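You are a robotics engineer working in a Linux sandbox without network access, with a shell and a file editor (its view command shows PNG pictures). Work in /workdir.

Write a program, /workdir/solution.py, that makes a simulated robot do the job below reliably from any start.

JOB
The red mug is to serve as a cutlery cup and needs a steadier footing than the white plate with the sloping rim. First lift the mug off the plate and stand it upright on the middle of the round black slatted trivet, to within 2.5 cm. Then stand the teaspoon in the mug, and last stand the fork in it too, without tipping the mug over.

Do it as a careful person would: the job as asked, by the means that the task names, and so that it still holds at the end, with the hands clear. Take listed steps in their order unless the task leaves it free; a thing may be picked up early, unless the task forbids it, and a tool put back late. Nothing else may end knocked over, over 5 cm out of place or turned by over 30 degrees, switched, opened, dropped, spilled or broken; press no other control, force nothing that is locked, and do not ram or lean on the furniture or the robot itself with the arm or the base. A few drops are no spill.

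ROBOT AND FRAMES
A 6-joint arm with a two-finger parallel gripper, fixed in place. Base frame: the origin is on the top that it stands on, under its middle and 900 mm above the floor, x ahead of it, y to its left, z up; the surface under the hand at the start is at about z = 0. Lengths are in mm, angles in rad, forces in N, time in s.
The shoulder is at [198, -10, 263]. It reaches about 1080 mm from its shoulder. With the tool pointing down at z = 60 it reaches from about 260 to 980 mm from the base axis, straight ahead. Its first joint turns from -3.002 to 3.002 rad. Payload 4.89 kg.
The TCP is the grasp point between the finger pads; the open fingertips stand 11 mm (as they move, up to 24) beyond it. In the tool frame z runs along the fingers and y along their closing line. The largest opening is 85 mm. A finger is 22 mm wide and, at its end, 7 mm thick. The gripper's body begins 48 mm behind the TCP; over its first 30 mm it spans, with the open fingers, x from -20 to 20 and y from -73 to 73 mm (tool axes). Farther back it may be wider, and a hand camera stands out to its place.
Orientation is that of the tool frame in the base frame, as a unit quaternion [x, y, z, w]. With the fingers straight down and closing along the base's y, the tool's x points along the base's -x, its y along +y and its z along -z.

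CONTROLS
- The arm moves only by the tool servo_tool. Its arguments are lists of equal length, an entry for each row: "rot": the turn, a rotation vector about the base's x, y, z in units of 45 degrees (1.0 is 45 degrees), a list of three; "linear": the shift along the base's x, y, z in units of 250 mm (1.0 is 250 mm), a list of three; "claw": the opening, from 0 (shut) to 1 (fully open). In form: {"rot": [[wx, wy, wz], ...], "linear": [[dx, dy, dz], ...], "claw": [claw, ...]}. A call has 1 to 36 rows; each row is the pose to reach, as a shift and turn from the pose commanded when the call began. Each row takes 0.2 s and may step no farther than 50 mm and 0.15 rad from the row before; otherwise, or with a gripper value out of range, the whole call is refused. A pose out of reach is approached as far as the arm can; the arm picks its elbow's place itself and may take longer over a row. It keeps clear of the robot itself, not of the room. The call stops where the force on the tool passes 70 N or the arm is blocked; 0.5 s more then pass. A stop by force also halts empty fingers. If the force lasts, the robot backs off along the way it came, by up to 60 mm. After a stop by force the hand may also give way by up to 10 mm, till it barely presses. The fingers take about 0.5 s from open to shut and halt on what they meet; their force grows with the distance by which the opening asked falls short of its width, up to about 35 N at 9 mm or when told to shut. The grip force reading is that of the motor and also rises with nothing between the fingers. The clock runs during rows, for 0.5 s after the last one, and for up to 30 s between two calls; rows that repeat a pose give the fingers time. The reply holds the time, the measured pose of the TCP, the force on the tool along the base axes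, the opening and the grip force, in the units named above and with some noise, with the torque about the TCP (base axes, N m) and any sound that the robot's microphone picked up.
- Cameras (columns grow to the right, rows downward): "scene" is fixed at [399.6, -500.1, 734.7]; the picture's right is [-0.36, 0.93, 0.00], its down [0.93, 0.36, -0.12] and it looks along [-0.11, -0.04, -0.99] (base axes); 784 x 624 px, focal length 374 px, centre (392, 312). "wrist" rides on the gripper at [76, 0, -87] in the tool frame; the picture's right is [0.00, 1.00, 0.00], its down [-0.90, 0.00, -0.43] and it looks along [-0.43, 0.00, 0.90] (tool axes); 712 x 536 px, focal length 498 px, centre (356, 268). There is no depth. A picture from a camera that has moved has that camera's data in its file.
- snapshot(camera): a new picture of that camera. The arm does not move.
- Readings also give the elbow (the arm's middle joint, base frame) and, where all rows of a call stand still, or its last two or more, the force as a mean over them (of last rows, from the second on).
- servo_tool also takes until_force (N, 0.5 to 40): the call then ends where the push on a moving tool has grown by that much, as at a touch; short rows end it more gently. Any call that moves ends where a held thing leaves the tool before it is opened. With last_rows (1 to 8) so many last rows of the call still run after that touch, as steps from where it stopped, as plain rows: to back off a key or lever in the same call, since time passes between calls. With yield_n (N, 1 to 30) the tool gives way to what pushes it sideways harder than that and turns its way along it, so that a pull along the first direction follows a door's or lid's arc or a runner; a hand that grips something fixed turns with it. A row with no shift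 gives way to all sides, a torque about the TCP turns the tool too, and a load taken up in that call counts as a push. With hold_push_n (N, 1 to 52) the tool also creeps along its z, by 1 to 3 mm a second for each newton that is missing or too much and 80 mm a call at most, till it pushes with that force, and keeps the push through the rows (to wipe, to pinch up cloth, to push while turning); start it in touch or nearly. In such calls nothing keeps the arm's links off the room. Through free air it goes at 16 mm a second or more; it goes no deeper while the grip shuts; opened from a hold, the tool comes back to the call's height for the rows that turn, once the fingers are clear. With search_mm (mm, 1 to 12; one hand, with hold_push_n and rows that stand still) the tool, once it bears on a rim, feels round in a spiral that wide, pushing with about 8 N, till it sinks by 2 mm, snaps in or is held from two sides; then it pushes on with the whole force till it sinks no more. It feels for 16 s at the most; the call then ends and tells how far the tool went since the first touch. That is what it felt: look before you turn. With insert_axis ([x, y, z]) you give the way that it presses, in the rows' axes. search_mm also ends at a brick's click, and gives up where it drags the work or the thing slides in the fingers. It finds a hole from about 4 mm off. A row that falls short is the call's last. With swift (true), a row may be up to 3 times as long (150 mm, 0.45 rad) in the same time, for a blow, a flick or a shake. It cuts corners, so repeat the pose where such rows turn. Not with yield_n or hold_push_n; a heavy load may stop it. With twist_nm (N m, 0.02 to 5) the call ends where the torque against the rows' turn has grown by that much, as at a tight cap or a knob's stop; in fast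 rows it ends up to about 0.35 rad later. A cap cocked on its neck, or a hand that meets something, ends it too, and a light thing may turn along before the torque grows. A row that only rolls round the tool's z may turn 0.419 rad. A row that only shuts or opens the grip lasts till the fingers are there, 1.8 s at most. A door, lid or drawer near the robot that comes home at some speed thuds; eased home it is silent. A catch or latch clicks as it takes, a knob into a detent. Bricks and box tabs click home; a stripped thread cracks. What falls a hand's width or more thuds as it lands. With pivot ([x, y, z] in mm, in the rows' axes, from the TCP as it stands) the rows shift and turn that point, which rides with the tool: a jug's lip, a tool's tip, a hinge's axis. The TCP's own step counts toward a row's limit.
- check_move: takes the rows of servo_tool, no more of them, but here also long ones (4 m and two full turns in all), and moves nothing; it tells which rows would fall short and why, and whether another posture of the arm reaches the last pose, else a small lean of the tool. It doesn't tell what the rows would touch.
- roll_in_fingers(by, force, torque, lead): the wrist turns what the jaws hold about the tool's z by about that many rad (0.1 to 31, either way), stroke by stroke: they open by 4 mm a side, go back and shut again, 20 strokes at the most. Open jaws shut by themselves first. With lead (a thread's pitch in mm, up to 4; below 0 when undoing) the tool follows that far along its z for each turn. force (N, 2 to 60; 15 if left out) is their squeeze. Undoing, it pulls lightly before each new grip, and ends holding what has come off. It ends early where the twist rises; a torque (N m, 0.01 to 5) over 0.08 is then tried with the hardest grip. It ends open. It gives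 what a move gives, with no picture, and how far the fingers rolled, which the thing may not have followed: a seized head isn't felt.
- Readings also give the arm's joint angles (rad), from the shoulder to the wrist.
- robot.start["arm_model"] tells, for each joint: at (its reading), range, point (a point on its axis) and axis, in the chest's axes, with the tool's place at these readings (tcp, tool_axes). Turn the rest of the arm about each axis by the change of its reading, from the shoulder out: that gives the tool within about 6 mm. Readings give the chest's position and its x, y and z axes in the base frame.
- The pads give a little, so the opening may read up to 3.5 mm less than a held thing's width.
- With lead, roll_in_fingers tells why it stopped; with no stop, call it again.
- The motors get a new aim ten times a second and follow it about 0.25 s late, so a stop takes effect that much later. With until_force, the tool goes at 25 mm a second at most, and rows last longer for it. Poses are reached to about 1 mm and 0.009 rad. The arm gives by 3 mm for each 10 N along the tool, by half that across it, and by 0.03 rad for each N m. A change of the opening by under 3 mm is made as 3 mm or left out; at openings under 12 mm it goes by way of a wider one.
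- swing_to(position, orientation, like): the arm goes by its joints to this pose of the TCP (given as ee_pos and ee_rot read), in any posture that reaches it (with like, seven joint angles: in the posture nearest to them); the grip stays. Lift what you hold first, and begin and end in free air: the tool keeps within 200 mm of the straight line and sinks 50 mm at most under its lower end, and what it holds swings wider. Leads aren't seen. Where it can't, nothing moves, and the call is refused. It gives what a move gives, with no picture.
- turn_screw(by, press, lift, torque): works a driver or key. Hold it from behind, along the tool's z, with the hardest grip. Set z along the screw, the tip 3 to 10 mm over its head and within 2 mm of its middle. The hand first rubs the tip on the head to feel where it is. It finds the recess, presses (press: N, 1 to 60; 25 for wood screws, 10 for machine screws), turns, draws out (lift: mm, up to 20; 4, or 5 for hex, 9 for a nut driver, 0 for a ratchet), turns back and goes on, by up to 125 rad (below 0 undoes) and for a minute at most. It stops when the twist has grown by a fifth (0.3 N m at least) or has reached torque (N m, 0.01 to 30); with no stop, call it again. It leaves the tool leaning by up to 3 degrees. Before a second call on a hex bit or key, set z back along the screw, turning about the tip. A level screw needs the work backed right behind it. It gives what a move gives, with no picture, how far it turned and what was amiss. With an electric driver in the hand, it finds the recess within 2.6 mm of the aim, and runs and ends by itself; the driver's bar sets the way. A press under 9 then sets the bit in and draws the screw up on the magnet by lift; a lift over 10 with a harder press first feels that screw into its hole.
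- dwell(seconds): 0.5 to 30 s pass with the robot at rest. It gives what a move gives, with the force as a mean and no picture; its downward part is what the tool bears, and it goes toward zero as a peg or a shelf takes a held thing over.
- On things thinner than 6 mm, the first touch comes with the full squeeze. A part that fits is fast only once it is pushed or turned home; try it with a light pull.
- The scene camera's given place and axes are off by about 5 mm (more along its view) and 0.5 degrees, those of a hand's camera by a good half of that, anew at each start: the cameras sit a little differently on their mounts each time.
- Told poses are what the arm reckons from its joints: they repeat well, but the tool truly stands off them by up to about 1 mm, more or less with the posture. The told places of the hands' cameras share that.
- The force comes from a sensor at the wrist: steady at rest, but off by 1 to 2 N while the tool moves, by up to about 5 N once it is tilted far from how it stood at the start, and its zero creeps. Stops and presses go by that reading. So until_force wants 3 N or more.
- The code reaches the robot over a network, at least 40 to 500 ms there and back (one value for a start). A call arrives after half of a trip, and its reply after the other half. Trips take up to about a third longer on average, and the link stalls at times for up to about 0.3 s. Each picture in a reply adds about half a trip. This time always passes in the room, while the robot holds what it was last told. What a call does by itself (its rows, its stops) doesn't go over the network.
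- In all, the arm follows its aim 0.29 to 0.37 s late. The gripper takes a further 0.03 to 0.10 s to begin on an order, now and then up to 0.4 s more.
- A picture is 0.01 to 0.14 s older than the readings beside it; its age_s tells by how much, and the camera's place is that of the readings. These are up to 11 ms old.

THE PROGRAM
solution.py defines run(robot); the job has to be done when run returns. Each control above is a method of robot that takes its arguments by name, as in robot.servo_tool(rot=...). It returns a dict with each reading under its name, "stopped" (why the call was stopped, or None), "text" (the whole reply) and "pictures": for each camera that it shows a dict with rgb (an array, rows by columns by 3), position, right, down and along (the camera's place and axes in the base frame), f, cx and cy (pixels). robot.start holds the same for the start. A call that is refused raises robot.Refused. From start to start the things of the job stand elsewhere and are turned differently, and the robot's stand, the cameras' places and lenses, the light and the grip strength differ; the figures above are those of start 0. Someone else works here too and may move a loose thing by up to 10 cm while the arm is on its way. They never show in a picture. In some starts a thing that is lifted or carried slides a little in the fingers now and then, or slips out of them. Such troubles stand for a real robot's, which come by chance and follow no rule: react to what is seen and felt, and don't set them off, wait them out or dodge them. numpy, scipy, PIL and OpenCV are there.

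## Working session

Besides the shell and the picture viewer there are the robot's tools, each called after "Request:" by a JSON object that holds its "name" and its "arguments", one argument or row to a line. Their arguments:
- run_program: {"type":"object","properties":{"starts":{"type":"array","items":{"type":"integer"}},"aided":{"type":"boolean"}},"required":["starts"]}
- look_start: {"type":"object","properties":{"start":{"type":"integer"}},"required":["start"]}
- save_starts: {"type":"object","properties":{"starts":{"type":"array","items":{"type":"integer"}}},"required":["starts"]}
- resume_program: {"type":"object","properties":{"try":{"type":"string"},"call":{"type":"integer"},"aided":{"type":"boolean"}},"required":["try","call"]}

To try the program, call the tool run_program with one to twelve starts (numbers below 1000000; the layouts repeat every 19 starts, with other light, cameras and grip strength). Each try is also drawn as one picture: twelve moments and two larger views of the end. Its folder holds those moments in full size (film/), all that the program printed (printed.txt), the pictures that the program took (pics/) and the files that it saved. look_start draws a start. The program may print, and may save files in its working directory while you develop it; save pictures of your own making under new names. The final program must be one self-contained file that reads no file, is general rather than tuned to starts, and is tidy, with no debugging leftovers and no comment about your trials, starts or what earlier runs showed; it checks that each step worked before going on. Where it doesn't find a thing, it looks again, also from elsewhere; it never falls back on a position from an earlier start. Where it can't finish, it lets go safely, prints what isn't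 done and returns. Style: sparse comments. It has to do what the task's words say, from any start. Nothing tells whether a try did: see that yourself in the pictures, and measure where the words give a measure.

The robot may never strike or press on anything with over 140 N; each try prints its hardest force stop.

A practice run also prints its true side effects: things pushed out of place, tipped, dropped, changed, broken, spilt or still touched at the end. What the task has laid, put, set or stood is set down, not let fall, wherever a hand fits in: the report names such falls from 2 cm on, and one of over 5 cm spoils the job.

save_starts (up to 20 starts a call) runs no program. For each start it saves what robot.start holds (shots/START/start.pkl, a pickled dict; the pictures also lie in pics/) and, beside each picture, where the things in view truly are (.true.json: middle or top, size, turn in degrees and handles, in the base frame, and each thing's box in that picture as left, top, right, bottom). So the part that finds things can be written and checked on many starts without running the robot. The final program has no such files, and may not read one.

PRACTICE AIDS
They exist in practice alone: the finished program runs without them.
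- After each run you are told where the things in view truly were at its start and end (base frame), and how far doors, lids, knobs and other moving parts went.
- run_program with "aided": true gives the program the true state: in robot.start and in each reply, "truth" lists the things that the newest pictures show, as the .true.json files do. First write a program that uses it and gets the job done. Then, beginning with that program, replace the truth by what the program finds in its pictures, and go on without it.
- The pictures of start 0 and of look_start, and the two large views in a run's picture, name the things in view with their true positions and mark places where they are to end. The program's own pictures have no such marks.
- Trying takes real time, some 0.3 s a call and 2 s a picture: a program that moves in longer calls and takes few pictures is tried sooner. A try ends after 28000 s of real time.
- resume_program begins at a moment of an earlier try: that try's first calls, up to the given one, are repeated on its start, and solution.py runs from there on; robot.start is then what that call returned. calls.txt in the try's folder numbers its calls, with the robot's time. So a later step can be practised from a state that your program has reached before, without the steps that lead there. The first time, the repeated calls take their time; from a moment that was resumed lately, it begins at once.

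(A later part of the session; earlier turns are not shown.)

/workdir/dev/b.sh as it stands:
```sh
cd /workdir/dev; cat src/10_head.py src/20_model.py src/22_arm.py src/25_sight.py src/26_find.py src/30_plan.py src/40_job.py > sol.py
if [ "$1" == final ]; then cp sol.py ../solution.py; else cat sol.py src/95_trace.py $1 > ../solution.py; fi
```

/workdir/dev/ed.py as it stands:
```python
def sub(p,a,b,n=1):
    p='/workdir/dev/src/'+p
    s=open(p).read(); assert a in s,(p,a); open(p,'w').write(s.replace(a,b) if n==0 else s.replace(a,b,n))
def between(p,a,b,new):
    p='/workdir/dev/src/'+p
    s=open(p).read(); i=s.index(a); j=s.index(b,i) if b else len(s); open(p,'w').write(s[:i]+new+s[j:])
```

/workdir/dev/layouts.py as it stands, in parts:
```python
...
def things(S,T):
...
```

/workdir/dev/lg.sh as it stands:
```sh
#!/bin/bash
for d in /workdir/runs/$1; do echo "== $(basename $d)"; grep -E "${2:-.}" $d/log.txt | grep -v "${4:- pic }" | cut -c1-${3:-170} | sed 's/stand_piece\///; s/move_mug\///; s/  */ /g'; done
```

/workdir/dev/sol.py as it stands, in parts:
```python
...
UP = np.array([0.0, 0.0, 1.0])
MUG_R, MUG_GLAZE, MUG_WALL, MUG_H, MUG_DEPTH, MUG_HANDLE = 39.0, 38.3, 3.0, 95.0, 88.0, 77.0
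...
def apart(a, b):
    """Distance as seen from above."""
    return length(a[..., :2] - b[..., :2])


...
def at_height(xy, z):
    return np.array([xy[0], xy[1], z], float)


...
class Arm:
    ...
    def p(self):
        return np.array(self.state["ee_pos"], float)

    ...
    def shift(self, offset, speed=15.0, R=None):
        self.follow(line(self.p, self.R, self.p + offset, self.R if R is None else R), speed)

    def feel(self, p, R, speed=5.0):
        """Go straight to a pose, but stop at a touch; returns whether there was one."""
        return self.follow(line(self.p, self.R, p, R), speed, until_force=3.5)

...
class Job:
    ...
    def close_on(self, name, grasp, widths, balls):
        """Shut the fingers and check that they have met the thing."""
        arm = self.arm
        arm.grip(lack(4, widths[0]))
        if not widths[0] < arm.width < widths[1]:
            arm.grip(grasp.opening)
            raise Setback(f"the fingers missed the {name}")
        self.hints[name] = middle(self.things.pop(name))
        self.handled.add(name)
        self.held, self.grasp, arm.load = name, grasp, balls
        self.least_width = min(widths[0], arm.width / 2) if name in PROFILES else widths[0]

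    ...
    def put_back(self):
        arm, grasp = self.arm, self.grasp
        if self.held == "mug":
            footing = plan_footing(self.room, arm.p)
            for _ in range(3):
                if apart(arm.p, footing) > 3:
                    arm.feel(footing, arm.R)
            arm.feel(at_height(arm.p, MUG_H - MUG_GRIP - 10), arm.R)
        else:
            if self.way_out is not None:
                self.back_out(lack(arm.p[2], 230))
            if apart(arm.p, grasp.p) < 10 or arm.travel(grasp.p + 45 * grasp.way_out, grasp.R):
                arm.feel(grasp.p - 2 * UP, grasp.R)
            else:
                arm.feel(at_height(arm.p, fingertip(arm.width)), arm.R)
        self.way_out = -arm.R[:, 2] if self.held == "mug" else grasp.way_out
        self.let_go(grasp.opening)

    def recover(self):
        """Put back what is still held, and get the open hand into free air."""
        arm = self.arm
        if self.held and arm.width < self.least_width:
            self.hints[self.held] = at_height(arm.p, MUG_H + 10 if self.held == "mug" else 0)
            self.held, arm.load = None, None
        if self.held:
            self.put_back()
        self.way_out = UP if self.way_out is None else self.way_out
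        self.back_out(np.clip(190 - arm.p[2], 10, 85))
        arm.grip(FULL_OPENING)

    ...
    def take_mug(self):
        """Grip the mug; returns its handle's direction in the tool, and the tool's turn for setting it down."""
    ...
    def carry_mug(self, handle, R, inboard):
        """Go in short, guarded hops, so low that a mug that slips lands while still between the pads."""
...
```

Request:
{"name": "run_program", "arguments": {
  "starts": [0,2,4,5,7,11],
  "aided": true
}}

```text
start 0: the program ran to its end; ended at 91 s after 62 calls; force stops 0; side effects: none; picture: runs/026_start0/film.png
truly, at the start (base frame, mm): mug middle [318.0, -557.0, 54.0], turned 135.0 degrees; trivet middle [484.0, -392.0, 9.0], turned 135.0 degrees; teaspoon middle [158.0, -284.0, 7.0], turned -157.0 degrees; clean mug top [330.0, -569.0, 13.0], turned 135.0 degrees; fork middle [248.0, -317.0, 11.0], turned 52.0 degrees; egg cup middle [60.0, -506.0, 31.0], turned 135.0 degrees; dinner plate middle [301.0, -576.0, 13.0], turned 135.0 degrees
truly, at the end (base frame, mm): mug middle [473.0, -396.0, 66.0], turned 137.0 degrees; trivet middle [484.0, -392.0, 9.0], turned 135.0 degrees; clean mug top [486.0, -408.0, 25.0], turned 137.0 degrees; fork middle [248.0, -317.0, 11.0], turned 52.0 degrees; dinner plate middle [300.0, -576.0, 13.0], turned 135.0 degrees
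HARNESS drop at r 151
Setback: dropped by the harness.
HARNESS drop at r 109
Setback: dropped by the harness.
Done: the mug stands 13 mm from the trivet's middle, with the teaspoon and the fork in it.

start 2: the program ran to its end; ended at 347 s after 209 calls; force stops 0; side effects: clean mug tipped; picture: runs/026_start2/film.png
truly, at the start (base frame, mm): mug middle [419.0, -88.0, 54.0], turned -180.0 degrees; trivet middle [575.0, 197.0, 9.0], turned 123.0 degrees; teaspoon middle [286.0, 217.0, 7.0], turned -99.0 degrees; clean mug top [437.0, -88.0, 13.0], turned -180.0 degrees; fork middle [242.0, 28.0, 11.0], turned 91.0 degrees; dinner plate middle [440.0, -80.0, 13.0], turned 180.0 degrees
truly, at the end (base frame, mm): mug middle [494.0, 75.0, 45.0], turned -166.0 degrees; trivet middle [575.0, 197.0, 9.0], turned 123.0 degrees; teaspoon middle [286.0, 217.0, 7.0], turned -99.0 degrees; clean mug top [531.0, 91.0, 26.0], turned -166.0 degrees; fork middle [242.0, 28.0, 11.0], turned 91.0 degrees; egg cup middle [220.0, -200.0, 31.0], turned 180.0 degrees; dinner plate middle [440.0, -80.0, 13.0], turned -180.0 degrees
HARNESS drop at r 134
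Setback: dropped by the harness.
HARNESS drop at r 112
Setback: dropped by the harness.
Setback: the mug is no longer there.
Setback: the mug is no longer there.
Setback: the mug is no longer there.
Setback: the mug is no longer there.
Setback: the mug is nowhere to be seen.
Not done: stand the mug on the trivet; stand the teaspoon in the mug; stand the fork in the mug.

start 4: the program ran to its end; ended at 177 s after 115 calls; force stops 0; side effects: clean mug tipped; picture: runs/026_start4/film.png
truly, at the start (base frame, mm): mug middle [52.0, -475.0, 54.0], turned 90.0 degrees; trivet middle [294.0, -574.0, 9.0], turned 103.0 degrees; teaspoon middle [369.0, -324.0, 7.0], turned -86.0 degrees; clean mug top [52.0, -493.0, 13.0], turned 90.0 degrees; fork middle [208.0, -252.0, 11.0], turned 7.0 degrees; dinner plate middle [20.0, -522.0, 13.0], turned 90.0 degrees; egg cup middle [-100.0, -302.0, 31.0], turned 90.0 degrees
truly, at the end (base frame, mm): trivet middle [294.0, -574.0, 9.0], turned 103.0 degrees; dinner plate middle [20.0, -522.0, 13.0], turned 90.0 degrees
HARNESS drop at r 89
Setback: dropped by the harness.
Setback: the mug is nowhere to be seen.
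Setback: the mug is nowhere to be seen.
Not done: stand the mug on the trivet; stand the teaspoon in the mug; stand the fork in the mug.

start 5: the program ran to its end; ended at 419 s after 225 calls; force stops 0; side effects: clean mug tipped; picture: runs/026_start5/film.png
truly, at the start (base frame, mm): mug middle [611.0, -202.0, 54.0], turned -180.0 degrees; trivet middle [684.0, 93.0, 9.0], turned -138.0 degrees; teaspoon middle [395.0, 145.0, 7.0], turned -115.0 degrees; clean mug top [629.0, -202.0, 13.0], turned -180.0 degrees; fork middle [382.0, -59.0, 11.0], turned 62.0 degrees
truly, at the end (base frame, mm): mug middle [653.0, -9.0, 54.0], turned 174.0 degrees; trivet middle [684.0, 93.0, 9.0], turned -138.0 degrees; teaspoon middle [395.0, 145.0, 7.0], turned -115.0 degrees; clean mug top [671.0, -41.0, 28.0], turned 174.0 degrees; fork middle [382.0, -59.0, 11.0], turned 62.0 degrees; dinner plate middle [663.0, -180.0, 13.0], turned -180.0 degrees; egg cup middle [443.0, -300.0, 31.0], turned 180.0 degrees
HARNESS drop at r 67
Setback: dropped by the harness.
HARNESS drop at r 119
Setback: dropped by the harness.
Setback: the mug is no longer there.
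Setback: the mug is no longer there.
Setback: the mug is no longer there.
Setback: the mug is no longer there.
Setback: the mug is no longer there.
Setback: the mug is no longer there.
Setback: the mug is no longer there.
Not done: stand the mug on the trivet; stand the teaspoon in the mug; stand the fork in the mug.

start 7: the program ran to its end; ended at 230 s after 147 calls; force stops 0; side effects: clean mug tipped; picture: runs/026_start7/film.png
truly, at the start (base frame, mm): mug middle [602.0, -183.0, 54.0], turned 179.0 degrees; trivet middle [620.0, 30.0, 9.0], turned 180.0 degrees; teaspoon middle [450.0, 50.0, 7.0], turned -90.0 degrees; clean mug top [620.0, -183.0, 13.0], turned 179.0 degrees; fork middle [440.0, -150.0, 11.0], turned -90.0 degrees; dinner plate middle [620.0, -230.0, 13.0], turned 180.0 degrees; egg cup middle [400.0, -350.0, 31.0], turned 180.0 degrees
truly, at the end (base frame, mm): mug middle [571.0, -59.0, 44.0], turned 161.0 degrees; trivet middle [620.0, 30.0, 9.0], turned 180.0 degrees; teaspoon middle [450.0, 50.0, 7.0], turned -90.0 degrees; clean mug top [593.0, -97.0, 38.0], turned 161.0 degrees; fork middle [440.0, -150.0, 11.0], turned -90.0 degrees; egg cup middle [400.0, -350.0, 31.0], turned 180.0 degrees; dinner plate middle [620.0, -230.0, 13.0], turned -180.0 degrees
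HARNESS drop at r 134
Setback: dropped by the harness.
Setback: the mug is no longer there.
Setback: the mug is nowhere to be seen.
Not done: stand the mug on the trivet; stand the teaspoon in the mug; stand the fork in the mug.

start 11: the program ran to its end; ended at 322 s after 198 calls; force stops 0; side effects: clean mug tipped; picture: runs/026_start11/film.png
truly, at the start (base frame, mm): mug middle [668.0, -55.0, 54.0], turned 180.0 degrees; trivet middle [738.0, 211.0, 9.0], turned -55.0 degrees; teaspoon middle [377.0, 245.0, 7.0], turned 123.0 degrees; clean mug top [686.0, -55.0, 13.0], turned 180.0 degrees; fork middle [407.0, 30.0, 11.0], turned -137.0 degrees
truly, at the end (base frame, mm): mug middle [679.0, -66.0, 40.0], turned 162.0 degrees; trivet middle [738.0, 211.0, 9.0], turned -55.0 degrees; teaspoon middle [377.0, 245.0, 7.0], turned 123.0 degrees; clean mug top [708.0, -33.0, 44.0], turned 162.0 degrees; fork middle [407.0, 30.0, 11.0], turned -137.0 degrees; dinner plate middle [714.0, -80.0, 13.0], turned -180.0 degrees; egg cup middle [495.0, -200.0, 31.0], turned 180.0 degrees
HARNESS drop at r 88
Setback: dropped by the harness.
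Setback: the mug is nowhere to be seen.
Setback: the mug is nowhere to be seen.
Not done: stand the mug on the trivet; stand the teaspoon in the mug; stand the fork in the mug.
```

```bash
cd /workdir/dev && ./lg.sh '026_start[025]' 'find_mug|leaning|##|close_on|pic.*take_mug' 150 zzz | awk '/==/{n=0} n++<32'
```

```text
== 026_start0
 7 find_mug 0.92 err [-0.6 2. -0.5] tilt 0
 12 pic 2 wrist work/take_mug [ 330. -568. 152.]
 12 find_mug 0.84 err [-1.3 -0.2 -0.6] tilt 0
 20 pic 3 wrist work/take_mug [ 330. -571. 72.]
 22 close_on mug w 77.1 off [ 0.6 -0.9 0.5] tau 0
 26 ## HARNESS drop at r 151
 28 ## Setback: dropped by the harness.
 35 find_mug 0.83 err [ 2.5 2.3 -7.4] tilt 8
 35 find_leaning_mug 0.92 top [ 415.1 -462.7 116.1] lean 5.7 axis [7.7 6.3]
 41 pic 6 wrist work/take_mug [ 419. -459. 168.]
 41 find_mug 0.54 err [ 4.2 2.9 -10.9] tilt 8
 41 find_leaning_mug 0.87 top [ 415.6 -461.7 116.6] lean 7.6 axis [10.1 8.5]
 48 pic 7 wrist work/take_mug [ 413. -463. 88.]
 50 close_on mug w 77.6 off [0.9 1.1 0.3] tau 8
 53 ## HARNESS drop at r 109
 55 ## Setback: dropped by the harness.
 62 find_mug 0.81 err [ 2.4 3.7 -7.6] tilt 8
 62 find_leaning_mug 0.92 top [ 415. -462.2 116.6] lean 6.5 axis [9.6 5.9]
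 67 pic 10 wrist work/take_mug [ 420. -459. 168.]
 67 find_mug 0.54 err [ 4.7 3.3 -10.7] tilt 8
 67 find_leaning_mug 0.87 top [ 416.2 -462.5 116.6] lean 7.2 axis [10. 7.7]
 74 pic 11 wrist work/take_mug [ 413. -465. 88.]
 76 close_on mug w 77.1 off [-0.1 0.2 0.7] tau 7
 91 find_mug 0.84 err [-0.6 0. -0.8] tilt 0
 91 ## Done: the mug stands 13 mm from the trivet's middle, with the teaspoon and the fork in it.
== 026_start2
 7 find_mug 0.96 err [ 0.8 -0.2 0.4] tilt 0
 11 pic 2 wrist work/take_mug [439. -89. 153.]
 11 find_mug 0.95 err [ 0.2 -0. -0.4] tilt 0
 16 pic 3 wrist work/take_mug [438. -88. 72.]
 18 close_on mug w 76.8 off [0.1 0. 0.1] tau 0
 23 ## HARNESS drop at r 134
 24 ## Setback: dropped by the harness.
 33 find_mug 0.99 err [ 0.3 0.2 -1.3] tilt 0
 36 pic 6 wrist work/take_mug [499. 39. 170.]
 36 find_mug 0.95 err [ 0.3 0. -0.6] tilt 0
 41 pic 7 wrist work/take_mug [500. 39. 91.]
 43 close_on mug w 77.2 off [0.4 0.2 0.9] tau 0
 46 ## HARNESS drop at r 112
 48 ## Setback: dropped by the harness.
 55 find_mug 0.19 err [-49.1 61.7 -3.7] tilt 41
 62 find_mug 0.16 err [-26.7 73.5 -63.2] tilt 41
 67 find_mug 0.98 err [-27.1 -13.7 -30.2] tilt 41
 70 pic 13 wrist work/take_mug [485. 66. 144.]
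 70 find_mug 0.58 err [-22.2 -10.8 -29.1] tilt 41
 70 find_leaning_mug 0.99 top [483.9 65.4 93.9] lean 15.9 axis [-23. -14.9]
 76 pic 14 wrist work/take_mug [472. 58. 145.]
 76 find_mug 0.41 err [-25.5 -12.8 -50. ] tilt 41
 76 find_leaning_mug 1.00 top [480.8 63.7 93.4] lean 35.8 axis [-50.4 -29.6]
 81 pic 15 wrist work/take_mug [469. 53. 143.]
 81 find_mug 0.40 err [-22.3 -11.1 -56.1] tilt 41
 81 find_leaning_mug 0.66 top [483.7 63. 94.8] lean 29.9 axis [-34.9 -35.6]
 86 pic 16 wrist work/take_mug [465. 44. 140.]
 86 find_mug 0.29 err [-28.1 -14.1 -43.6] tilt 41
 86 find_leaning_mug 0.49 top [482.2 64.6 87.8] lean 24.4 axis [-25.7 -32.4]
 86 ## Setback: the mug is no longer there.
 99 find_mug 0.24 err [-35.4 -14.9 -36.2] tilt 41
== 026_start5
 8 find_mug 0.97 err [-0.3 -0.5 -1.1] tilt 0
 13 pic 2 wrist work/take_mug [ 630. -203. 152.]
 13 find_mug 0.93 err [ 0.7 0.1 -0.3] tilt 0
 18 pic 3 wrist work/take_mug [ 630. -202. 71.]
 20 close_on mug w 77.5 off [ 0. -0. -0.1] tau 0
 24 ## HARNESS drop at r 67
 26 ## Setback: dropped by the harness.
 35 find_mug 0.61 err [ 0.1 -10.5 -20.2] tilt 13
 35 find_leaning_mug 0.95 top [ 667.5 -136.2 104.6] lean 10.2 axis [ -1.5 -17.7]
 41 pic 6 wrist work/take_mug [ 666. -146. 155.]
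 41 find_mug 0.48 err [ 0.8 -9.6 -19.7] tilt 13
 41 find_leaning_mug 0.94 top [ 667.6 -136.1 104.8] lean 13.0 axis [ -4.1 -22.2]
 49 pic 7 wrist work/take_mug [ 669. -130. 77.]
 50 close_on mug w 76.8 off [-0.1 -0.8 0.8] tau 13
 56 ## HARNESS drop at r 119
 57 ## Setback: dropped by the harness.
 65 find_mug 0.15 err [ 2.8 43. -30.2] tilt 47
 65 find_leaning_mug 0.32 top [670.3 30.5 85.5] lean 31.3 axis [ 5.1 51.8]
 73 find_mug 0.24 err [-1.8 48.6 -9.7] tilt 47
 79 find_mug 0.20 err [-10.6 46.6 -3.7] tilt 47
 79 find_leaning_mug 0.30 top [642.2 10.8 147.9] lean 33.9 axis [14.6 53.8]
 87 find_mug 0.39 err [ -7.4 54. -62.1] tilt 47
 87 find_leaning_mug 0.62 top [670.2 35.9 84.2] lean 35.6 axis [33.4 47.8]
 92 find_mug 0.18 err [ -5.7 31. -40.4] tilt 47
 92 find_leaning_mug 0.95 top [672. 18.3 87.2] lean 34.0 axis [ 34.3 -44.1]
 104 pic 15 wrist work/take_mug [680. 7. 138.]
 104 find_mug 0.27 err [-56. -36. -19.3] tilt 47
 104 ## Setback: the mug is no longer there.
 115 find_mug 0.20 err [ 6.7 37. -43.8] tilt 47
 115 find_leaning_mug 0.34 top [677.7 25.4 77.3] lean 32.6 axis [ 8.7 53.2]
 123 find_mug 0.33 err [ -3.7 33.4 -35.4] tilt 47
```

```bash
cd /workdir/dev && cat > shuttle.py <<'E'


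Job.stand_piece = lambda self, name: self.stood.append(name)
PATIENCE = 7
_work = Job.work


def _shuttle(self):
    for lap in range(4):
        _work(self)
        if not self.mug_placed or lap == 3:
            return
        print("HARNESS back")
        try:
            handle, R = self.take_mug()
            self.carry_mug(handle, self.arm.R, (self.things["plate"].top - self.things["trivet"].top) * [1, 1, 0])
        except Setback as e:
            print("back:", e)
        self.recover()
        self.mug_placed, self.stood = False, []


Job.work = _shuttle
E
./b.sh shuttle.py
```

```text
(no output)
```

Request:
{"name": "run_program", "arguments": {
  "starts": [55,9,12,34,32,40],
  "aided": true
}}

```text
start 55: the program ran to its end; ended at 405 s after 266 calls; force stops 0; side effects: none; picture: runs/027_start55/film.png
truly, at the start (base frame, mm): mug middle [659.0, -208.0, 54.0], turned -180.0 degrees; trivet middle [641.0, 69.0, 9.0], turned -83.0 degrees; teaspoon middle [423.0, 60.0, 7.0], turned 92.0 degrees; clean mug top [677.0, -208.0, 13.0], turned -180.0 degrees; fork middle [305.0, -156.0, 11.0], turned -110.0 degrees
truly, at the end (base frame, mm): mug middle [625.0, 68.0, 66.0], turned 179.0 degrees; trivet middle [641.0, 69.0, 9.0], turned -83.0 degrees; teaspoon middle [423.0, 60.0, 7.0], turned 92.0 degrees; clean mug top [643.0, 68.0, 25.0], turned 179.0 degrees; fork middle [305.0, -156.0, 11.0], turned -110.0 degrees; dinner plate middle [676.0, -180.0, 13.0], turned 180.0 degrees; egg cup middle [456.0, -300.0, 31.0], turned 180.0 degrees
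Setback: the mug has slid in the fingers.
HARNESS back
back: the mug does not get to the middle of the trivet
HARNESS back
back: the mug does not get to the middle of the trivet
Setback: the mug has slid in the fingers.
Setback: the mug has slid in the fingers.
HARNESS back
back: the mug does not get to the middle of the trivet
Done: the mug stands 1 mm from the trivet's middle, with the teaspoon and the fork in it.

start 9: the program ran to its end; ended at 334 s after 207 calls; force stops 0; side effects: none; picture: runs/027_start9/film.png
truly, at the start (base frame, mm): mug middle [530.0, -144.0, 54.0], turned -180.0 degrees; trivet middle [661.0, 160.0, 9.0], turned 116.0 degrees; teaspoon middle [412.0, 168.0, 7.0], turned -162.0 degrees; clean mug top [548.0, -144.0, 13.0], turned -180.0 degrees; fork middle [317.0, 26.0, 11.0], turned -12.0 degrees; dinner plate middle [565.0, -130.0, 13.0], turned 180.0 degrees; egg cup middle [345.0, -250.0, 31.0], turned 180.0 degrees
truly, at the end (base frame, mm): mug middle [649.0, 150.0, 66.0], turned 179.0 degrees; trivet middle [661.0, 160.0, 9.0], turned 116.0 degrees; teaspoon middle [412.0, 168.0, 7.0], turned -162.0 degrees; clean mug top [667.0, 150.0, 25.0], turned 179.0 degrees; fork middle [317.0, 26.0, 11.0], turned -12.0 degrees; dinner plate middle [565.0, -130.0, 13.0], turned 180.0 degrees
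HARNESS back
back: the mug does not get to the middle of the trivet
HARNESS back
back: the mug has slid in the fingers
HARNESS back
back: the mug does not get to the middle of the trivet
Done: the mug stands 10 mm from the trivet's middle, with the teaspoon and the fork in it.

start 12: the program ran to its end; ended at 419 s after 299 calls; force stops 0; side effects: none; picture: runs/027_start12/film.png
truly, at the start (base frame, mm): mug middle [532.0, -231.0, 54.0], turned -180.0 degrees; trivet middle [752.0, 87.0, 9.0], turned 91.0 degrees; teaspoon middle [365.0, 41.0, 7.0], turned -129.0 degrees; clean mug top [550.0, -231.0, 13.0], turned -180.0 degrees; fork middle [305.0, -106.0, 11.0], turned -24.0 degrees; dinner plate middle [589.0, -230.0, 13.0], turned -180.0 degrees; egg cup middle [369.0, -350.0, 31.0], turned 180.0 degrees
truly, at the end (base frame, mm): mug middle [748.0, 79.0, 66.0], turned -178.0 degrees; trivet middle [752.0, 87.0, 9.0], turned 91.0 degrees; teaspoon middle [365.0, 41.0, 7.0], turned -129.0 degrees; clean mug top [765.0, 80.0, 25.0], turned -178.0 degrees; fork middle [305.0, -106.0, 11.0], turned -24.0 degrees; dinner plate middle [589.0, -230.0, 13.0], turned 180.0 degrees
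Setback: the mug has slid in the fingers.
Setback: the mug has slid in the fingers.
HARNESS back
back: the mug does not get to the middle of the trivet
HARNESS back
back: the mug does not get to the middle of the trivet
HARNESS back
back: the mug does not get to the middle of the trivet
Done: the mug stands 12 mm from the trivet's middle, with the teaspoon and the fork in it.

start 34: the program ran to its end; ended at 329 s after 222 calls; force stops 0; side effects: none; picture: runs/027_start34/film.png
truly, at the start (base frame, mm): mug middle [545.0, -250.0, 54.0], turned -180.0 degrees; trivet middle [510.0, 67.0, 9.0], turned -80.0 degrees; teaspoon middle [350.0, -131.0, 7.0], turned 115.0 degrees; clean mug top [563.0, -250.0, 13.0], turned -180.0 degrees; fork middle [297.0, -292.0, 11.0], turned -179.0 degrees; dinner plate middle [566.0, -230.0, 13.0], turned 180.0 degrees; egg cup middle [346.0, -350.0, 31.0], turned 180.0 degrees
truly, at the end (base frame, mm): mug middle [496.0, 59.0, 66.0], turned -180.0 degrees; trivet middle [510.0, 67.0, 9.0], turned -80.0 degrees; teaspoon middle [350.0, -131.0, 7.0], turned 115.0 degrees; clean mug top [514.0, 59.0, 25.0], turned -180.0 degrees; fork middle [297.0, -292.0, 11.0], turned -179.0 degrees; dinner plate middle [566.0, -230.0, 13.0], turned -180.0 degrees
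Setback: the mug has slid in the fingers.
HARNESS back
back: the mug has slid in the fingers
HARNESS back
back: the mug does not get to the middle of the trivet
HARNESS back
back: the mug does not get to the middle of the trivet
Done: the mug stands 6 mm from the trivet's middle, with the teaspoon and the fork in it.

start 32: the program ran to its end; ended at 326 s after 235 calls; force stops 0; side effects: none; picture: runs/027_start32/film.png
truly, at the start (base frame, mm): mug middle [548.0, -256.0, 54.0], turned -180.0 degrees; trivet middle [734.0, 39.0, 9.0], turned -5.0 degrees; teaspoon middle [378.0, -23.0, 7.0], turned 174.0 degrees; clean mug top [566.0, -256.0, 13.0], turned -180.0 degrees; fork middle [298.0, -225.0, 11.0], turned -82.0 degrees
truly, at the end (base frame, mm): mug middle [721.0, 36.0, 66.0], turned -178.0 degrees; trivet middle [734.0, 39.0, 9.0], turned -5.0 degrees; teaspoon middle [378.0, -23.0, 7.0], turned 174.0 degrees; clean mug top [739.0, 37.0, 25.0], turned -178.0 degrees; fork middle [298.0, -225.0, 11.0], turned -82.0 degrees; dinner plate middle [584.0, -230.0, 13.0], turned 180.0 degrees
HARNESS back
back: the mug does not get to the middle of the trivet
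Setback: the mug has slid in the fingers.
HARNESS back
back: the mug does not get to the middle of the trivet
HARNESS back
back: the mug has slid in the fingers
Done: the mug stands 5 mm from the trivet's middle, with the teaspoon and the fork in it.

start 40: the program ran to its end; ended at 494 s after 361 calls; force stops 0; side effects: none; picture: runs/027_start40/film.png
truly, at the start (base frame, mm): mug middle [419.0, -88.0, 54.0], turned -180.0 degrees; trivet middle [575.0, 197.0, 9.0], turned 123.0 degrees; teaspoon middle [286.0, 217.0, 7.0], turned -99.0 degrees; fork middle [242.0, 28.0, 11.0], turned 91.0 degrees; dinner plate middle [440.0, -80.0, 13.0], turned 180.0 degrees
truly, at the end (base frame, mm): mug middle [562.0, 185.0, 66.0], turned -176.0 degrees; trivet middle [575.0, 197.0, 9.0], turned 123.0 degrees; teaspoon middle [286.0, 217.0, 7.0], turned -99.0 degrees; clean mug top [580.0, 187.0, 25.0], turned -176.0 degrees; fork middle [242.0, 28.0, 11.0], turned 91.0 degrees; dinner plate middle [440.0, -80.0, 13.0], turned -180.0 degrees
Setback: the mug has slid in the fingers.
Setback: the mug has slid in the fingers.
Setback: the mug has slid in the fingers.
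Setback: the mug has slid in the fingers.
HARNESS back
back: the mug does not get to the middle of the trivet
Setback: the mug has slid in the fingers.
Setback: the mug has slid in the fingers.
HARNESS back
back: the mug does not get to the middle of the trivet
HARNESS back
back: the mug does not get to the middle of the trivet
Done: the mug stands 9 mm from the trivet's middle, with the teaspoon and the fork in it.
```

```bash
cd /workdir/dev && for d in ../runs/027*; do echo == $d; awk '/slid in the fingers/&&/raise/{print p2; print p1; n=9} /fit_held_mug|STOP/{p2=p1;p1=$0} n>0&&/let_go|find_mug|leaning|STOP/{print; if(/find_mug/)n=0}' $d/log.txt | sed 's/  */ /g; s/stopped in row [0-9]*: the force on the tool changed by as much *a* *//' | cut -c1-120; done
```

```text
== ../runs/027_start12
 26 STOP [] at [ 567.4 -206.1 99.5] w 78.1 F [0.5, 1.3, 0.4]
 26 fit_held_mug 0.82 err [-0.8 0.2 3.2] tilt 0 sag 24 at [ 567. -206. 100.]
 28 STOP [] at [ 567.4 -205.9 99.7] w 78.1 F [-0.3, -0.1, -2.8]
 29 STOP [] at [ 567.5 -206.1 99.7] w 78.1 F [0.1, -0.8, -0.5]
 30 STOP [] at [ 567.9 -208.1 99.7] w 78.1 F [-0.6, -0.3, 0.0]
 31 STOP [] at [ 567.8 -208. 99.7] w 78.1 F [-0.4, 0.4, -1.7]
 33 let_go at [ 567.8 -208. 99.7] tau 0
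 44 find_mug 0.98 err [ 0.3 1.3 -0.9] tilt 0
 58 fit_held_mug 0.83 err [ 0.4 0.6 -3.8] tilt 1 sag 6 at [ 595. -167. 99.]
 60 fit_held_mug 0.79 err [ 0.7 1.4 -9.7] tilt 3 sag 15 at [ 595. -167. 106.]
 65 STOP [] at [ 600.2 -201.8 81.5] w 77.1 F [0.2, 0.2, -1.3]
 66 let_go at [ 600.2 -201.8 81.5] tau 0
 77 find_mug 0.90 err [-0.3 1.2 -0.3] tilt 0
== ../runs/027_start32
 127 fit_held_mug 0.89 err [ 0.5 -0.3 -0.8] tilt 0 sag 0 at [ 612. -228. 98.]
 130 fit_held_mug 0.77 err [-2. -0.9 -8.9] tilt 5 sag 19 at [ 632. -184. 99.]
 131 STOP [] at [ 631.8 -184.8 99.3] w 78.0 F [-1.0, 0.5, -1.0]
 135 STOP [] at [ 607.3 -213.9 88.6] w 78.0 F [-0.5, 0.9, -1.8]
 136 let_go at [ 607.4 -213.9 88.6] tau 0
 147 find_mug 0.94 err [-1.3 -0.3 -0.9] tilt 0
 292 STOP [] at [722.8 9.9 111.3] w 77.5 F [-1.0, -0.6, 1.4]
 292 fit_held_mug 0.86 err [-1.7 -0.1 5.3] tilt 0 sag 22 at [723. 10. 111.]
 294 STOP [] at [722.8 10.1 111.3] w 77.5 F [0.1, -0.1, -1.6]
 295 let_go at [722.8 10.1 111.3] tau 0
 304 find_mug 0.97 err [-1.8 -1.4 0.4] tilt 0
== ../runs/027_start34
 40 fit_held_mug 0.89 err [ 0.6 0. -5.1] tilt 2 sag 6 at [537. -75. 106.]
 44 fit_held_mug 0.80 err [ -0.7 0.1 -10.4] tilt 4 sag 16 at [530. -31. 106.]
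 49 STOP [] at [530.5 24. 93.3] w 77.3 F [-0.4, -0.2, -4.0]
 51 let_go at [530.6 24. 93.6] tau 0
 61 find_mug 0.05 err [ 53.3 -412.4 20.1] tilt 0
 103 fit_held_mug 0.86 err [-0.5 -0.4 0.8] tilt 0 sag 13 at [515. 57. 113.]
 106 fit_held_mug 0.83 err [-0.1 -0.1 -1.4] tilt 1 sag 20 at [524. 10. 113.]
 110 STOP [] at [523.9 24.4 103. ] w 77.3 F [0.1, -0.1, -3.0]
 112 let_go at [524. 24.4 103.2] tau 0
 120 find_mug 0.98 err [ 0.6 0.4 -1.5] tilt 0
== ../runs/027_start40
 32 STOP [] at [444.8 -76.7 99.1] w 78.5 F [-0.2, 1.3, 0.3]
 32 fit_held_mug 0.82 err [ 0.8 -0.2 2.1] tilt 0 sag 25 at [445. -77. 99.]
 34 STOP [] at [444.6 -76.8 99.2] w 77.5 F [-0.1, 0.4, 0.1]
 35 let_go at [444.6 -76.8 99.1] tau 0
 46 find_mug 0.95 err [ 1.8 -0.3 -1. ] tilt 0
 54 fit_held_mug 0.87 err [ 2.1 -0.7 -0.7] tilt 0 sag 0 at [450. -76. 72.]
 57 fit_held_mug 0.83 err [ 0.3 -0.7 1.9] tilt 0 sag 19 at [450. -76. 98.]
 59 STOP [] at [449.7 -76.2 93.7] w 77.5 F [0.3, -0.7, -0.1]
 60 let_go at [449.7 -76.2 93.7] tau 0
 70 find_mug 0.96 err [ 1. -0.5 -0.2] tilt 0
 78 fit_held_mug 0.87 err [ 1.3 -1.1 -0.5] tilt 0 sag 0 at [450. -76. 72.]
 82 fit_held_mug 0.81 err [ 0.1 -0.6 3.8] tilt 0 sag 24 at [450. -76. 99.]
 83 STOP [] at [449.8 -75.9 99.3] w 77.5 F [-0.8, 0.4, 0.2]
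 84 let_go at [449.8 -75.9 99.3] tau 0
 95 find_mug 0.96 err [ 1.4 -0.5 -0.7] tilt 0
 119 fit_held_mug 0.86 err [1.2 1.4 1.3] tilt 0 sag 8 at [518. 62. 108.]
 123 fit_held_mug 0.87 err [ 0.3 -0.1 -3.7] tilt 2 sag 14 at [540. 104. 108.]
 128 STOP [] at [565.1 153.3 96.6] w 77.2 F [-0.3, 0.5, -2.5]
 129 let_go at [565. 153.3 96.6] tau 0
 138 find_mug 0.00 none
 229 fit_held_mug 0.86 err [ 1.5 -0.4 -0. ] tilt 0 sag 0 at [448. -79. 72.]
 232 fit_held_mug 0.83 err [ 1.4 -0.3 -1. ] tilt 0 sag 18 at [448. -79. 98.]
 234 STOP [] at [448.1 -79.1 89.1] w 77.5 F [-0.3, 0.6, -2.2]
 236 let_go at [448.1 -79. 89. ] tau 0
 246 find_mug 0.96 err [ 0.7 -0.3 -0.4] tilt 0
 274 fit_held_mug 0.87 err [ 0.4 -0.1 -3.9] tilt 2 sag 8 at [544. 116. 108.]
 277 fit_held_mug 0.84 err [ 0.3 -0.5 -10.9] tilt 4 sag 18 at [562. 156. 108.]
 279 STOP [] at [562.9 155.6 96.3] w 77.2 F [-0.3, 0.1, -1.6]
 280 let_go at [562.9 155.6 96.3] tau 0
 290 find_mug 0.00 none
== ../runs/027_start55
 28 STOP [] at [ 677.5 -200.1 99. ] w 77.9 F [0.1, 0.2, -0.6]
 28 fit_held_mug 0.80 err [-0.5 -0.1 2. ] tilt 0 sag 25 at [ 678. -200. 99.]
 30 STOP [] at [ 677.2 -200.4 99.2] w 77.5 F [0.1, 0.2, 0.6]
 32 let_go at [ 677.2 -200.5 99.1] tau 0
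 43 find_mug 0.98 err [ 0.7 -0.3 -0.8] tilt 0
 236 STOP [] at [ 675.6 -153.7 98.9] w 77.9 F [-0.3, 1.4, -0.8]
 236 fit_held_mug 0.81 err [-0.4 0.3 3.4] tilt 0 sag 24 at [ 676. -154. 99.]
 238 STOP [] at [ 675.6 -153.9 99.1] w 77.5 F [-0.2, 0.4, 0.2]
 240 let_go at [ 675.6 -153.9 99. ] tau 0
 251 find_mug 0.98 err [ 1.3 0.2 -0.7] tilt 0
 260 fit_held_mug 0.88 err [ 1.2 0. -0.5] tilt 0 sag 0 at [ 675. -154. 72.]
 264 fit_held_mug 0.81 err [-0.1 0.2 3.9] tilt 0 sag 24 at [ 675. -153. 99.]
 266 STOP [] at [ 674.9 -152.8 99.5] w 77.5 F [0.0, 0.5, 0.0]
 267 let_go at [ 674.9 -152.8 99.4] tau 0
 278 find_mug 0.98 err [ 1.5 0.2 -0.8] tilt 0
== ../runs/027_start9
 185 fit_held_mug 0.87 err [-1.2 -0.1 2.2] tilt 1 sag 12 at [672. 152. 110.]
 188 fit_held_mug 0.85 err [-1.5 0.1 -1.4] tilt 1 sag 18 at [658. 111. 111.]
 192 STOP [] at [658.7 116.3 102.4] w 77.2 F [0.1, 0.1, -3.1]
 194 let_go at [658.8 116.3 102.6] tau 0
 205 find_mug 0.97 err [-0. -0.5 -0.3] tilt 0
```

```bash
cd /workdir/dev && cat > e1.py <<'E'
from ed import *
sub('40_job.py','''                if apart(arm.p, footing) > 3:
                    arm.feel(footing, arm.R)
''','''                if apart(arm.p, footing) > 3:
                    arm.shift(2 * UP)
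                    arm.feel(at_height(footing, arm.p[2]), arm.R)
''')
between('40_job.py','''        arm = self.arm
        if self.held and arm.width < self.least_width:''','''        self.way_out = UP if''','''        arm, name = self.arm, self.held
        if name:
            if arm.width >= self.least_width:
                self.put_back()
            self.hints[name] = at_height(arm.p, MUG_H + 10 if name == "mug" else 0)
            self.held, arm.load = None, None
''')
E
python e1.py && ./b.sh && sed -n '/def put_back/,/# ---/p' sol.py
```

```text
    def put_back(self):
        arm, grasp = self.arm, self.grasp
        if self.held == "mug":
            footing = plan_footing(self.room, arm.p)
            for _ in range(3):
                if apart(arm.p, footing) > 3:
                    arm.shift(2 * UP)
                    arm.feel(at_height(footing, arm.p[2]), arm.R)
            arm.feel(at_height(arm.p, MUG_H - MUG_GRIP - 10), arm.R)
        else:
            if self.way_out is not None:
                self.back_out(lack(arm.p[2], 230))
            if apart(arm.p, grasp.p) < 10 or arm.travel(grasp.p + 45 * grasp.way_out, grasp.R):
                arm.feel(grasp.p - 2 * UP, grasp.R)
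            else:
                arm.feel(at_height(arm.p, fingertip(arm.width)), arm.R)
        self.way_out = -arm.R[:, 2] if self.held == "mug" else grasp.way_out
        self.let_go(grasp.opening)

    def recover(self):
        """Put back what is still held, and get the open hand into free air."""
        arm, name = self.arm, self.held
        if name:
            if arm.width >= self.least_width:
                self.put_back()
            self.hints[name] = at_height(arm.p, MUG_H + 10 if name == "mug" else 0)
            self.held, arm.load = None, None
        self.way_out = UP if self.way_out is None else self.way_out
        self.back_out(np.clip(190 - arm.p[2], 10, 85))
        arm.grip(FULL_OPENING)

    # ------------------------------------------------------------ the mug
```

Request:
{"name": "run_program", "arguments": {
  "starts": [57,58,59,60,61,62],
  "aided": true
}}

```text
start 57: the program ran to its end; ended at 214 s after 105 calls; force stops 0; side effects: none; picture: runs/028_start57/film.png
truly, at the start (base frame, mm): mug middle [318.0, -557.0, 54.0], turned 135.0 degrees; trivet middle [484.0, -392.0, 9.0], turned 135.0 degrees; teaspoon middle [158.0, -284.0, 7.0], turned -157.0 degrees; clean mug top [330.0, -569.0, 13.0], turned 135.0 degrees; fork middle [248.0, -317.0, 11.0], turned 52.0 degrees
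truly, at the end (base frame, mm): mug middle [467.0, -391.0, 66.0], turned 135.0 degrees; trivet middle [484.0, -392.0, 9.0], turned 135.0 degrees; teaspoon middle [497.0, -401.0, 86.0], turned -170.0 degrees; clean mug top [480.0, -403.0, 25.0], turned 135.0 degrees; fork middle [489.0, -379.0, 105.0], turned 55.0 degrees; dinner plate middle [301.0, -576.0, 13.0], turned 135.0 degrees
Setback: the teaspoon is not between the fingers.
Done: the mug stands 10 mm from the trivet's middle, with the teaspoon and the fork in it.

start 58: the program ran to its end; ended at 172 s after 92 calls; force stops 0; side effects: none; picture: runs/028_start58/film.png
truly, at the start (base frame, mm): mug middle [564.0, -187.0, 54.0], turned -180.0 degrees; trivet middle [562.0, 97.0, 9.0], turned 31.0 degrees; teaspoon middle [339.0, 128.0, 7.0], turned -151.0 degrees; clean mug top [582.0, -187.0, 13.0], turned -180.0 degrees; fork middle [262.0, -140.0, 11.0], turned -102.0 degrees
truly, at the end (base frame, mm): mug middle [547.0, 94.0, 66.0], turned -180.0 degrees; trivet middle [562.0, 97.0, 9.0], turned 31.0 degrees; teaspoon middle [580.0, 90.0, 85.0], turned -152.0 degrees; clean mug top [564.0, 94.0, 25.0], turned -180.0 degrees; fork middle [573.0, 71.0, 104.0], turned -62.0 degrees; dinner plate middle [535.0, -180.0, 13.0], turned 180.0 degrees
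Done: the mug stands 1 mm from the trivet's middle, with the teaspoon and the fork in it.

start 59: the program ran to its end; ended at 229 s after 129 calls; force stops 0; side effects: none; picture: runs/028_start59/film.png
truly, at the start (base frame, mm): mug middle [419.0, -88.0, 54.0], turned -180.0 degrees; trivet middle [575.0, 197.0, 9.0], turned 123.0 degrees; teaspoon middle [286.0, 217.0, 7.0], turned -99.0 degrees; clean mug top [437.0, -88.0, 13.0], turned -180.0 degrees; fork middle [242.0, 28.0, 11.0], turned 91.0 degrees; dinner plate middle [440.0, -80.0, 13.0], turned 180.0 degrees; egg cup middle [220.0, -200.0, 31.0], turned 180.0 degrees
truly, at the end (base frame, mm): mug middle [561.0, 186.0, 66.0], turned 180.0 degrees; trivet middle [575.0, 197.0, 9.0], turned 123.0 degrees; teaspoon middle [577.0, 206.0, 87.0], turned -111.0 degrees; clean mug top [578.0, 186.0, 25.0], turned 180.0 degrees; fork middle [564.0, 207.0, 104.0], turned 117.0 degrees; dinner plate middle [440.0, -80.0, 13.0], turned 180.0 degrees
Setback: stopped in row 6: the held thing left the tool.
Setback: stopped in row 6: the held thing left the tool.
Done: the mug stands 12 mm from the trivet's middle, with the teaspoon and the fork in it.

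start 60: the program ran to its end; ended at 258 s after 137 calls; force stops 0; side effects: none; picture: runs/028_start60/film.png
truly, at the start (base frame, mm): mug middle [612.0, -259.0, 54.0], turned -180.0 degrees; trivet middle [759.0, 30.0, 9.0], turned 14.0 degrees; teaspoon middle [458.0, 76.0, 7.0], turned -134.0 degrees; clean mug top [630.0, -259.0, 13.0], turned -180.0 degrees; fork middle [358.0, -162.0, 11.0], turned -146.0 degrees; dinner plate middle [620.0, -281.0, 13.0], turned 180.0 degrees
truly, at the end (base frame, mm): mug middle [748.0, 39.0, 66.0], turned 178.0 degrees; trivet middle [760.0, 33.0, 9.0], turned 14.0 degrees; teaspoon middle [778.0, 37.0, 86.0], turned -39.0 degrees; clean mug top [766.0, 39.0, 25.0], turned 178.0 degrees; fork middle [772.0, 13.0, 104.0], turned -64.0 degrees; dinner plate middle [620.0, -281.0, 13.0], turned 180.0 degrees
Setback: the mug has slid in the fingers.
Setback: stopped in row 2: the held thing left the tool.
Setback: stopped in row 6: the held thing left the tool.
Done: the mug stands 10 mm from the trivet's middle, with the teaspoon and the fork in it.

start 61: the program ran to its end; ended at 300 s after 165 calls; force stops 0; side effects: none; picture: runs/028_start61/film.png
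truly, at the start (base frame, mm): mug middle [52.0, -475.0, 54.0], turned 90.0 degrees; trivet middle [294.0, -574.0, 9.0], turned 103.0 degrees; teaspoon middle [369.0, -324.0, 7.0], turned -86.0 degrees; clean mug top [52.0, -493.0, 13.0], turned 90.0 degrees; fork middle [208.0, -252.0, 11.0], turned 7.0 degrees
truly, at the end (base frame, mm): mug middle [289.0, -560.0, 66.0], turned 90.0 degrees; trivet middle [294.0, -574.0, 9.0], turned 103.0 degrees; teaspoon middle [290.0, -586.0, 84.0], turned -125.0 degrees; clean mug top [289.0, -578.0, 25.0], turned 90.0 degrees; fork middle [313.0, -570.0, 105.0], turned 3.0 degrees; dinner plate middle [20.0, -522.0, 13.0], turned 90.0 degrees
Setback: the teaspoon is not between the fingers.
Setback: stopped in row 6: the held thing left the tool.
Setback: the teaspoon is not between the fingers.
Done: the mug stands 5 mm from the trivet's middle, with the teaspoon and the fork in it.

start 62: the program ran to its end; ended at 189 s after 109 calls; force stops 0; side effects: none; picture: runs/028_start62/film.png
truly, at the start (base frame, mm): mug middle [611.0, -202.0, 54.0], turned -180.0 degrees; trivet middle [684.0, 93.0, 9.0], turned -138.0 degrees; teaspoon middle [395.0, 145.0, 7.0], turned -115.0 degrees; clean mug top [629.0, -202.0, 13.0], turned -180.0 degrees; fork middle [382.0, -59.0, 11.0], turned 62.0 degrees; dinner plate middle [663.0, -180.0, 13.0], turned -180.0 degrees; egg cup middle [443.0, -300.0, 31.0], turned 180.0 degrees
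truly, at the end (base frame, mm): mug middle [674.0, 92.0, 66.0], turned 179.0 degrees; trivet middle [684.0, 93.0, 9.0], turned -138.0 degrees; teaspoon middle [698.0, 90.0, 84.0], turned -43.0 degrees; clean mug top [692.0, 92.0, 25.0], turned 179.0 degrees; fork middle [673.0, 110.0, 105.0], turned 121.0 degrees; dinner plate middle [663.0, -180.0, 13.0], turned 180.0 degrees
Done: the mug stands 10 mm from the trivet's middle, with the teaspoon and the fork in it.
```

Request:
{"name": "run_program", "arguments": {
  "starts": [63,64,65,66,67,68],
  "aided": true
}}

```text
start 63: the program ran to its end; ended at 159 s after 89 calls; force stops 0; side effects: none; picture: runs/029_start63/film.png
truly, at the start (base frame, mm): mug middle [538.0, -201.0, 54.0], turned -180.0 degrees; trivet middle [639.0, 53.0, 9.0], turned -10.0 degrees; teaspoon middle [397.0, -12.0, 7.0], turned -164.0 degrees; clean mug top [556.0, -201.0, 13.0], turned -180.0 degrees; fork middle [245.0, -187.0, 11.0], turned -53.0 degrees; dinner plate middle [570.0, -224.0, 13.0], turned 180.0 degrees; egg cup middle [350.0, -344.0, 31.0], turned 180.0 degrees
truly, at the end (base frame, mm): mug middle [624.0, 51.0, 66.0], turned -180.0 degrees; trivet middle [639.0, 53.0, 9.0], turned -10.0 degrees; teaspoon middle [658.0, 44.0, 86.0], turned -165.0 degrees; clean mug top [642.0, 51.0, 25.0], turned -180.0 degrees; fork middle [651.0, 27.0, 104.0], turned -60.0 degrees; dinner plate middle [570.0, -224.0, 13.0], turned 180.0 degrees
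Done: the mug stands 2 mm from the trivet's middle, with the teaspoon and the fork in it.

start 64: the program ran to its end; ended at 1596 s after 727 calls; force stops 1, the hardest at 70 N; side effects: clean teaspoon on the floor; picture: runs/029_start64/film.png
truly, at the start (base frame, mm): mug middle [602.0, -183.0, 54.0], turned 179.0 degrees; trivet middle [620.0, 30.0, 9.0], turned 180.0 degrees; teaspoon middle [450.0, 50.0, 7.0], turned -90.0 degrees; clean mug top [620.0, -183.0, 13.0], turned 179.0 degrees; fork middle [440.0, -150.0, 11.0], turned -90.0 degrees
truly, at the end (base frame, mm): mug middle [606.0, 24.0, 66.0], turned 180.0 degrees; trivet middle [620.0, 30.0, 9.0], turned 180.0 degrees; teaspoon middle [598.0, 375.0, -892.0], turned -117.0 degrees; clean mug top [624.0, 24.0, 25.0], turned 180.0 degrees; fork middle [440.0, -150.0, 11.0], turned -90.0 degrees; dinner plate middle [620.0, -230.0, 13.0], turned 180.0 degrees
Setback: the teaspoon is not between the fingers.
Setback: stopped in row 10: the held thing left the tool.
Setback: the teaspoon is nowhere to be seen.
Setback: the teaspoon is nowhere to be seen.
Setback: the teaspoon is nowhere to be seen.
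Setback: stopped in row 12: the force on the tool passed its limit at 70 N (the readings are from after the stop).
Setback: the teaspoon is nowhere to be seen.
Not done: stand the teaspoon in the mug; stand the fork in the mug.

start 65: the program ran to its end; ended at 182 s after 102 calls; force stops 0; side effects: none; picture: runs/029_start65/film.png
truly, at the start (base frame, mm): mug middle [664.0, -161.0, 54.0], turned 180.0 degrees; trivet middle [747.0, 91.0, 9.0], turned -155.0 degrees; teaspoon middle [423.0, 59.0, 7.0], turned 163.0 degrees; clean mug top [682.0, -161.0, 13.0], turned 180.0 degrees; fork middle [388.0, -103.0, 11.0], turned 115.0 degrees; egg cup middle [476.0, -300.0, 31.0], turned 180.0 degrees; dinner plate middle [696.0, -180.0, 13.0], turned 180.0 degrees
truly, at the end (base frame, mm): mug middle [732.0, 87.0, 66.0], turned -180.0 degrees; trivet middle [747.0, 91.0, 9.0], turned -155.0 degrees; teaspoon middle [754.0, 92.0, 84.0], turned 91.0 degrees; fork middle [755.0, 62.0, 104.0], turned -67.0 degrees; dinner plate middle [696.0, -180.0, 13.0], turned 180.0 degrees
Done: the mug stands 3 mm from the trivet's middle, with the teaspoon and the fork in it.

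start 66: the program ran to its end; ended at 193 s after 106 calls; force stops 0; side effects: none; picture: runs/029_start66/film.png
truly, at the start (base frame, mm): mug middle [530.0, -144.0, 54.0], turned -180.0 degrees; trivet middle [661.0, 160.0, 9.0], turned 116.0 degrees; teaspoon middle [412.0, 168.0, 7.0], turned -162.0 degrees; clean mug top [548.0, -144.0, 13.0], turned -180.0 degrees; fork middle [317.0, 26.0, 11.0], turned -12.0 degrees; dinner plate middle [565.0, -130.0, 13.0], turned 180.0 degrees; egg cup middle [345.0, -250.0, 31.0], turned 180.0 degrees
truly, at the end (base frame, mm): mug middle [652.0, 150.0, 66.0], turned -180.0 degrees; trivet middle [661.0, 160.0, 9.0], turned 116.0 degrees; teaspoon middle [682.0, 148.0, 85.0], turned -151.0 degrees; clean mug top [670.0, 150.0, 25.0], turned -180.0 degrees; fork middle [690.0, 167.0, 105.0], turned 24.0 degrees; dinner plate middle [565.0, -130.0, 13.0], turned 180.0 degrees
Setback: the teaspoon is not between the fingers.
Done: the mug stands 11 mm from the trivet's middle, with the teaspoon and the fork in it.

start 67: the program ran to its end; ended at 176 s after 91 calls; force stops 0; side effects: none; picture: runs/029_start67/film.png
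truly, at the start (base frame, mm): mug middle [498.0, -255.0, 54.0], turned -180.0 degrees; trivet middle [514.0, 54.0, 9.0], turned -77.0 degrees; teaspoon middle [350.0, 50.0, 7.0], turned -90.0 degrees; clean mug top [516.0, -255.0, 13.0], turned -180.0 degrees; fork middle [267.0, -34.0, 11.0], turned -69.0 degrees; egg cup middle [300.0, -350.0, 31.0], turned 180.0 degrees
truly, at the end (base frame, mm): mug middle [501.0, 42.0, 66.0], turned -180.0 degrees; trivet middle [514.0, 54.0, 9.0], turned -77.0 degrees; teaspoon middle [523.0, 38.0, 84.0], turned -77.0 degrees; clean mug top [519.0, 42.0, 25.0], turned -180.0 degrees; fork middle [512.0, 67.0, 104.0], turned 92.0 degrees; dinner plate middle [520.0, -230.0, 13.0], turned 180.0 degrees
Done: the mug stands 12 mm from the trivet's middle, with the teaspoon and the fork in it.

start 68: the program ran to its end; ended at 171 s after 88 calls; force stops 0; side effects: none; picture: runs/029_start68/film.png
truly, at the start (base frame, mm): mug middle [668.0, -55.0, 54.0], turned -180.0 degrees; trivet middle [738.0, 211.0, 9.0], turned -55.0 degrees; teaspoon middle [377.0, 245.0, 7.0], turned 123.0 degrees; clean mug top [686.0, -55.0, 13.0], turned -180.0 degrees; fork middle [407.0, 30.0, 11.0], turned -137.0 degrees; egg cup middle [495.0, -200.0, 31.0], turned 180.0 degrees; dinner plate middle [715.0, -80.0, 13.0], turned 180.0 degrees
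truly, at the end (base frame, mm): mug middle [726.0, 202.0, 66.0], turned -180.0 degrees; trivet middle [738.0, 211.0, 9.0], turned -55.0 degrees; teaspoon middle [744.0, 207.0, 84.0], turned 90.0 degrees; clean mug top [743.0, 202.0, 25.0], turned -180.0 degrees; fork middle [749.0, 175.0, 105.0], turned -58.0 degrees; dinner plate middle [715.0, -80.0, 13.0], turned -180.0 degrees
Done: the mug stands 8 mm from the trivet's middle, with the teaspoon and the fork in it.
```

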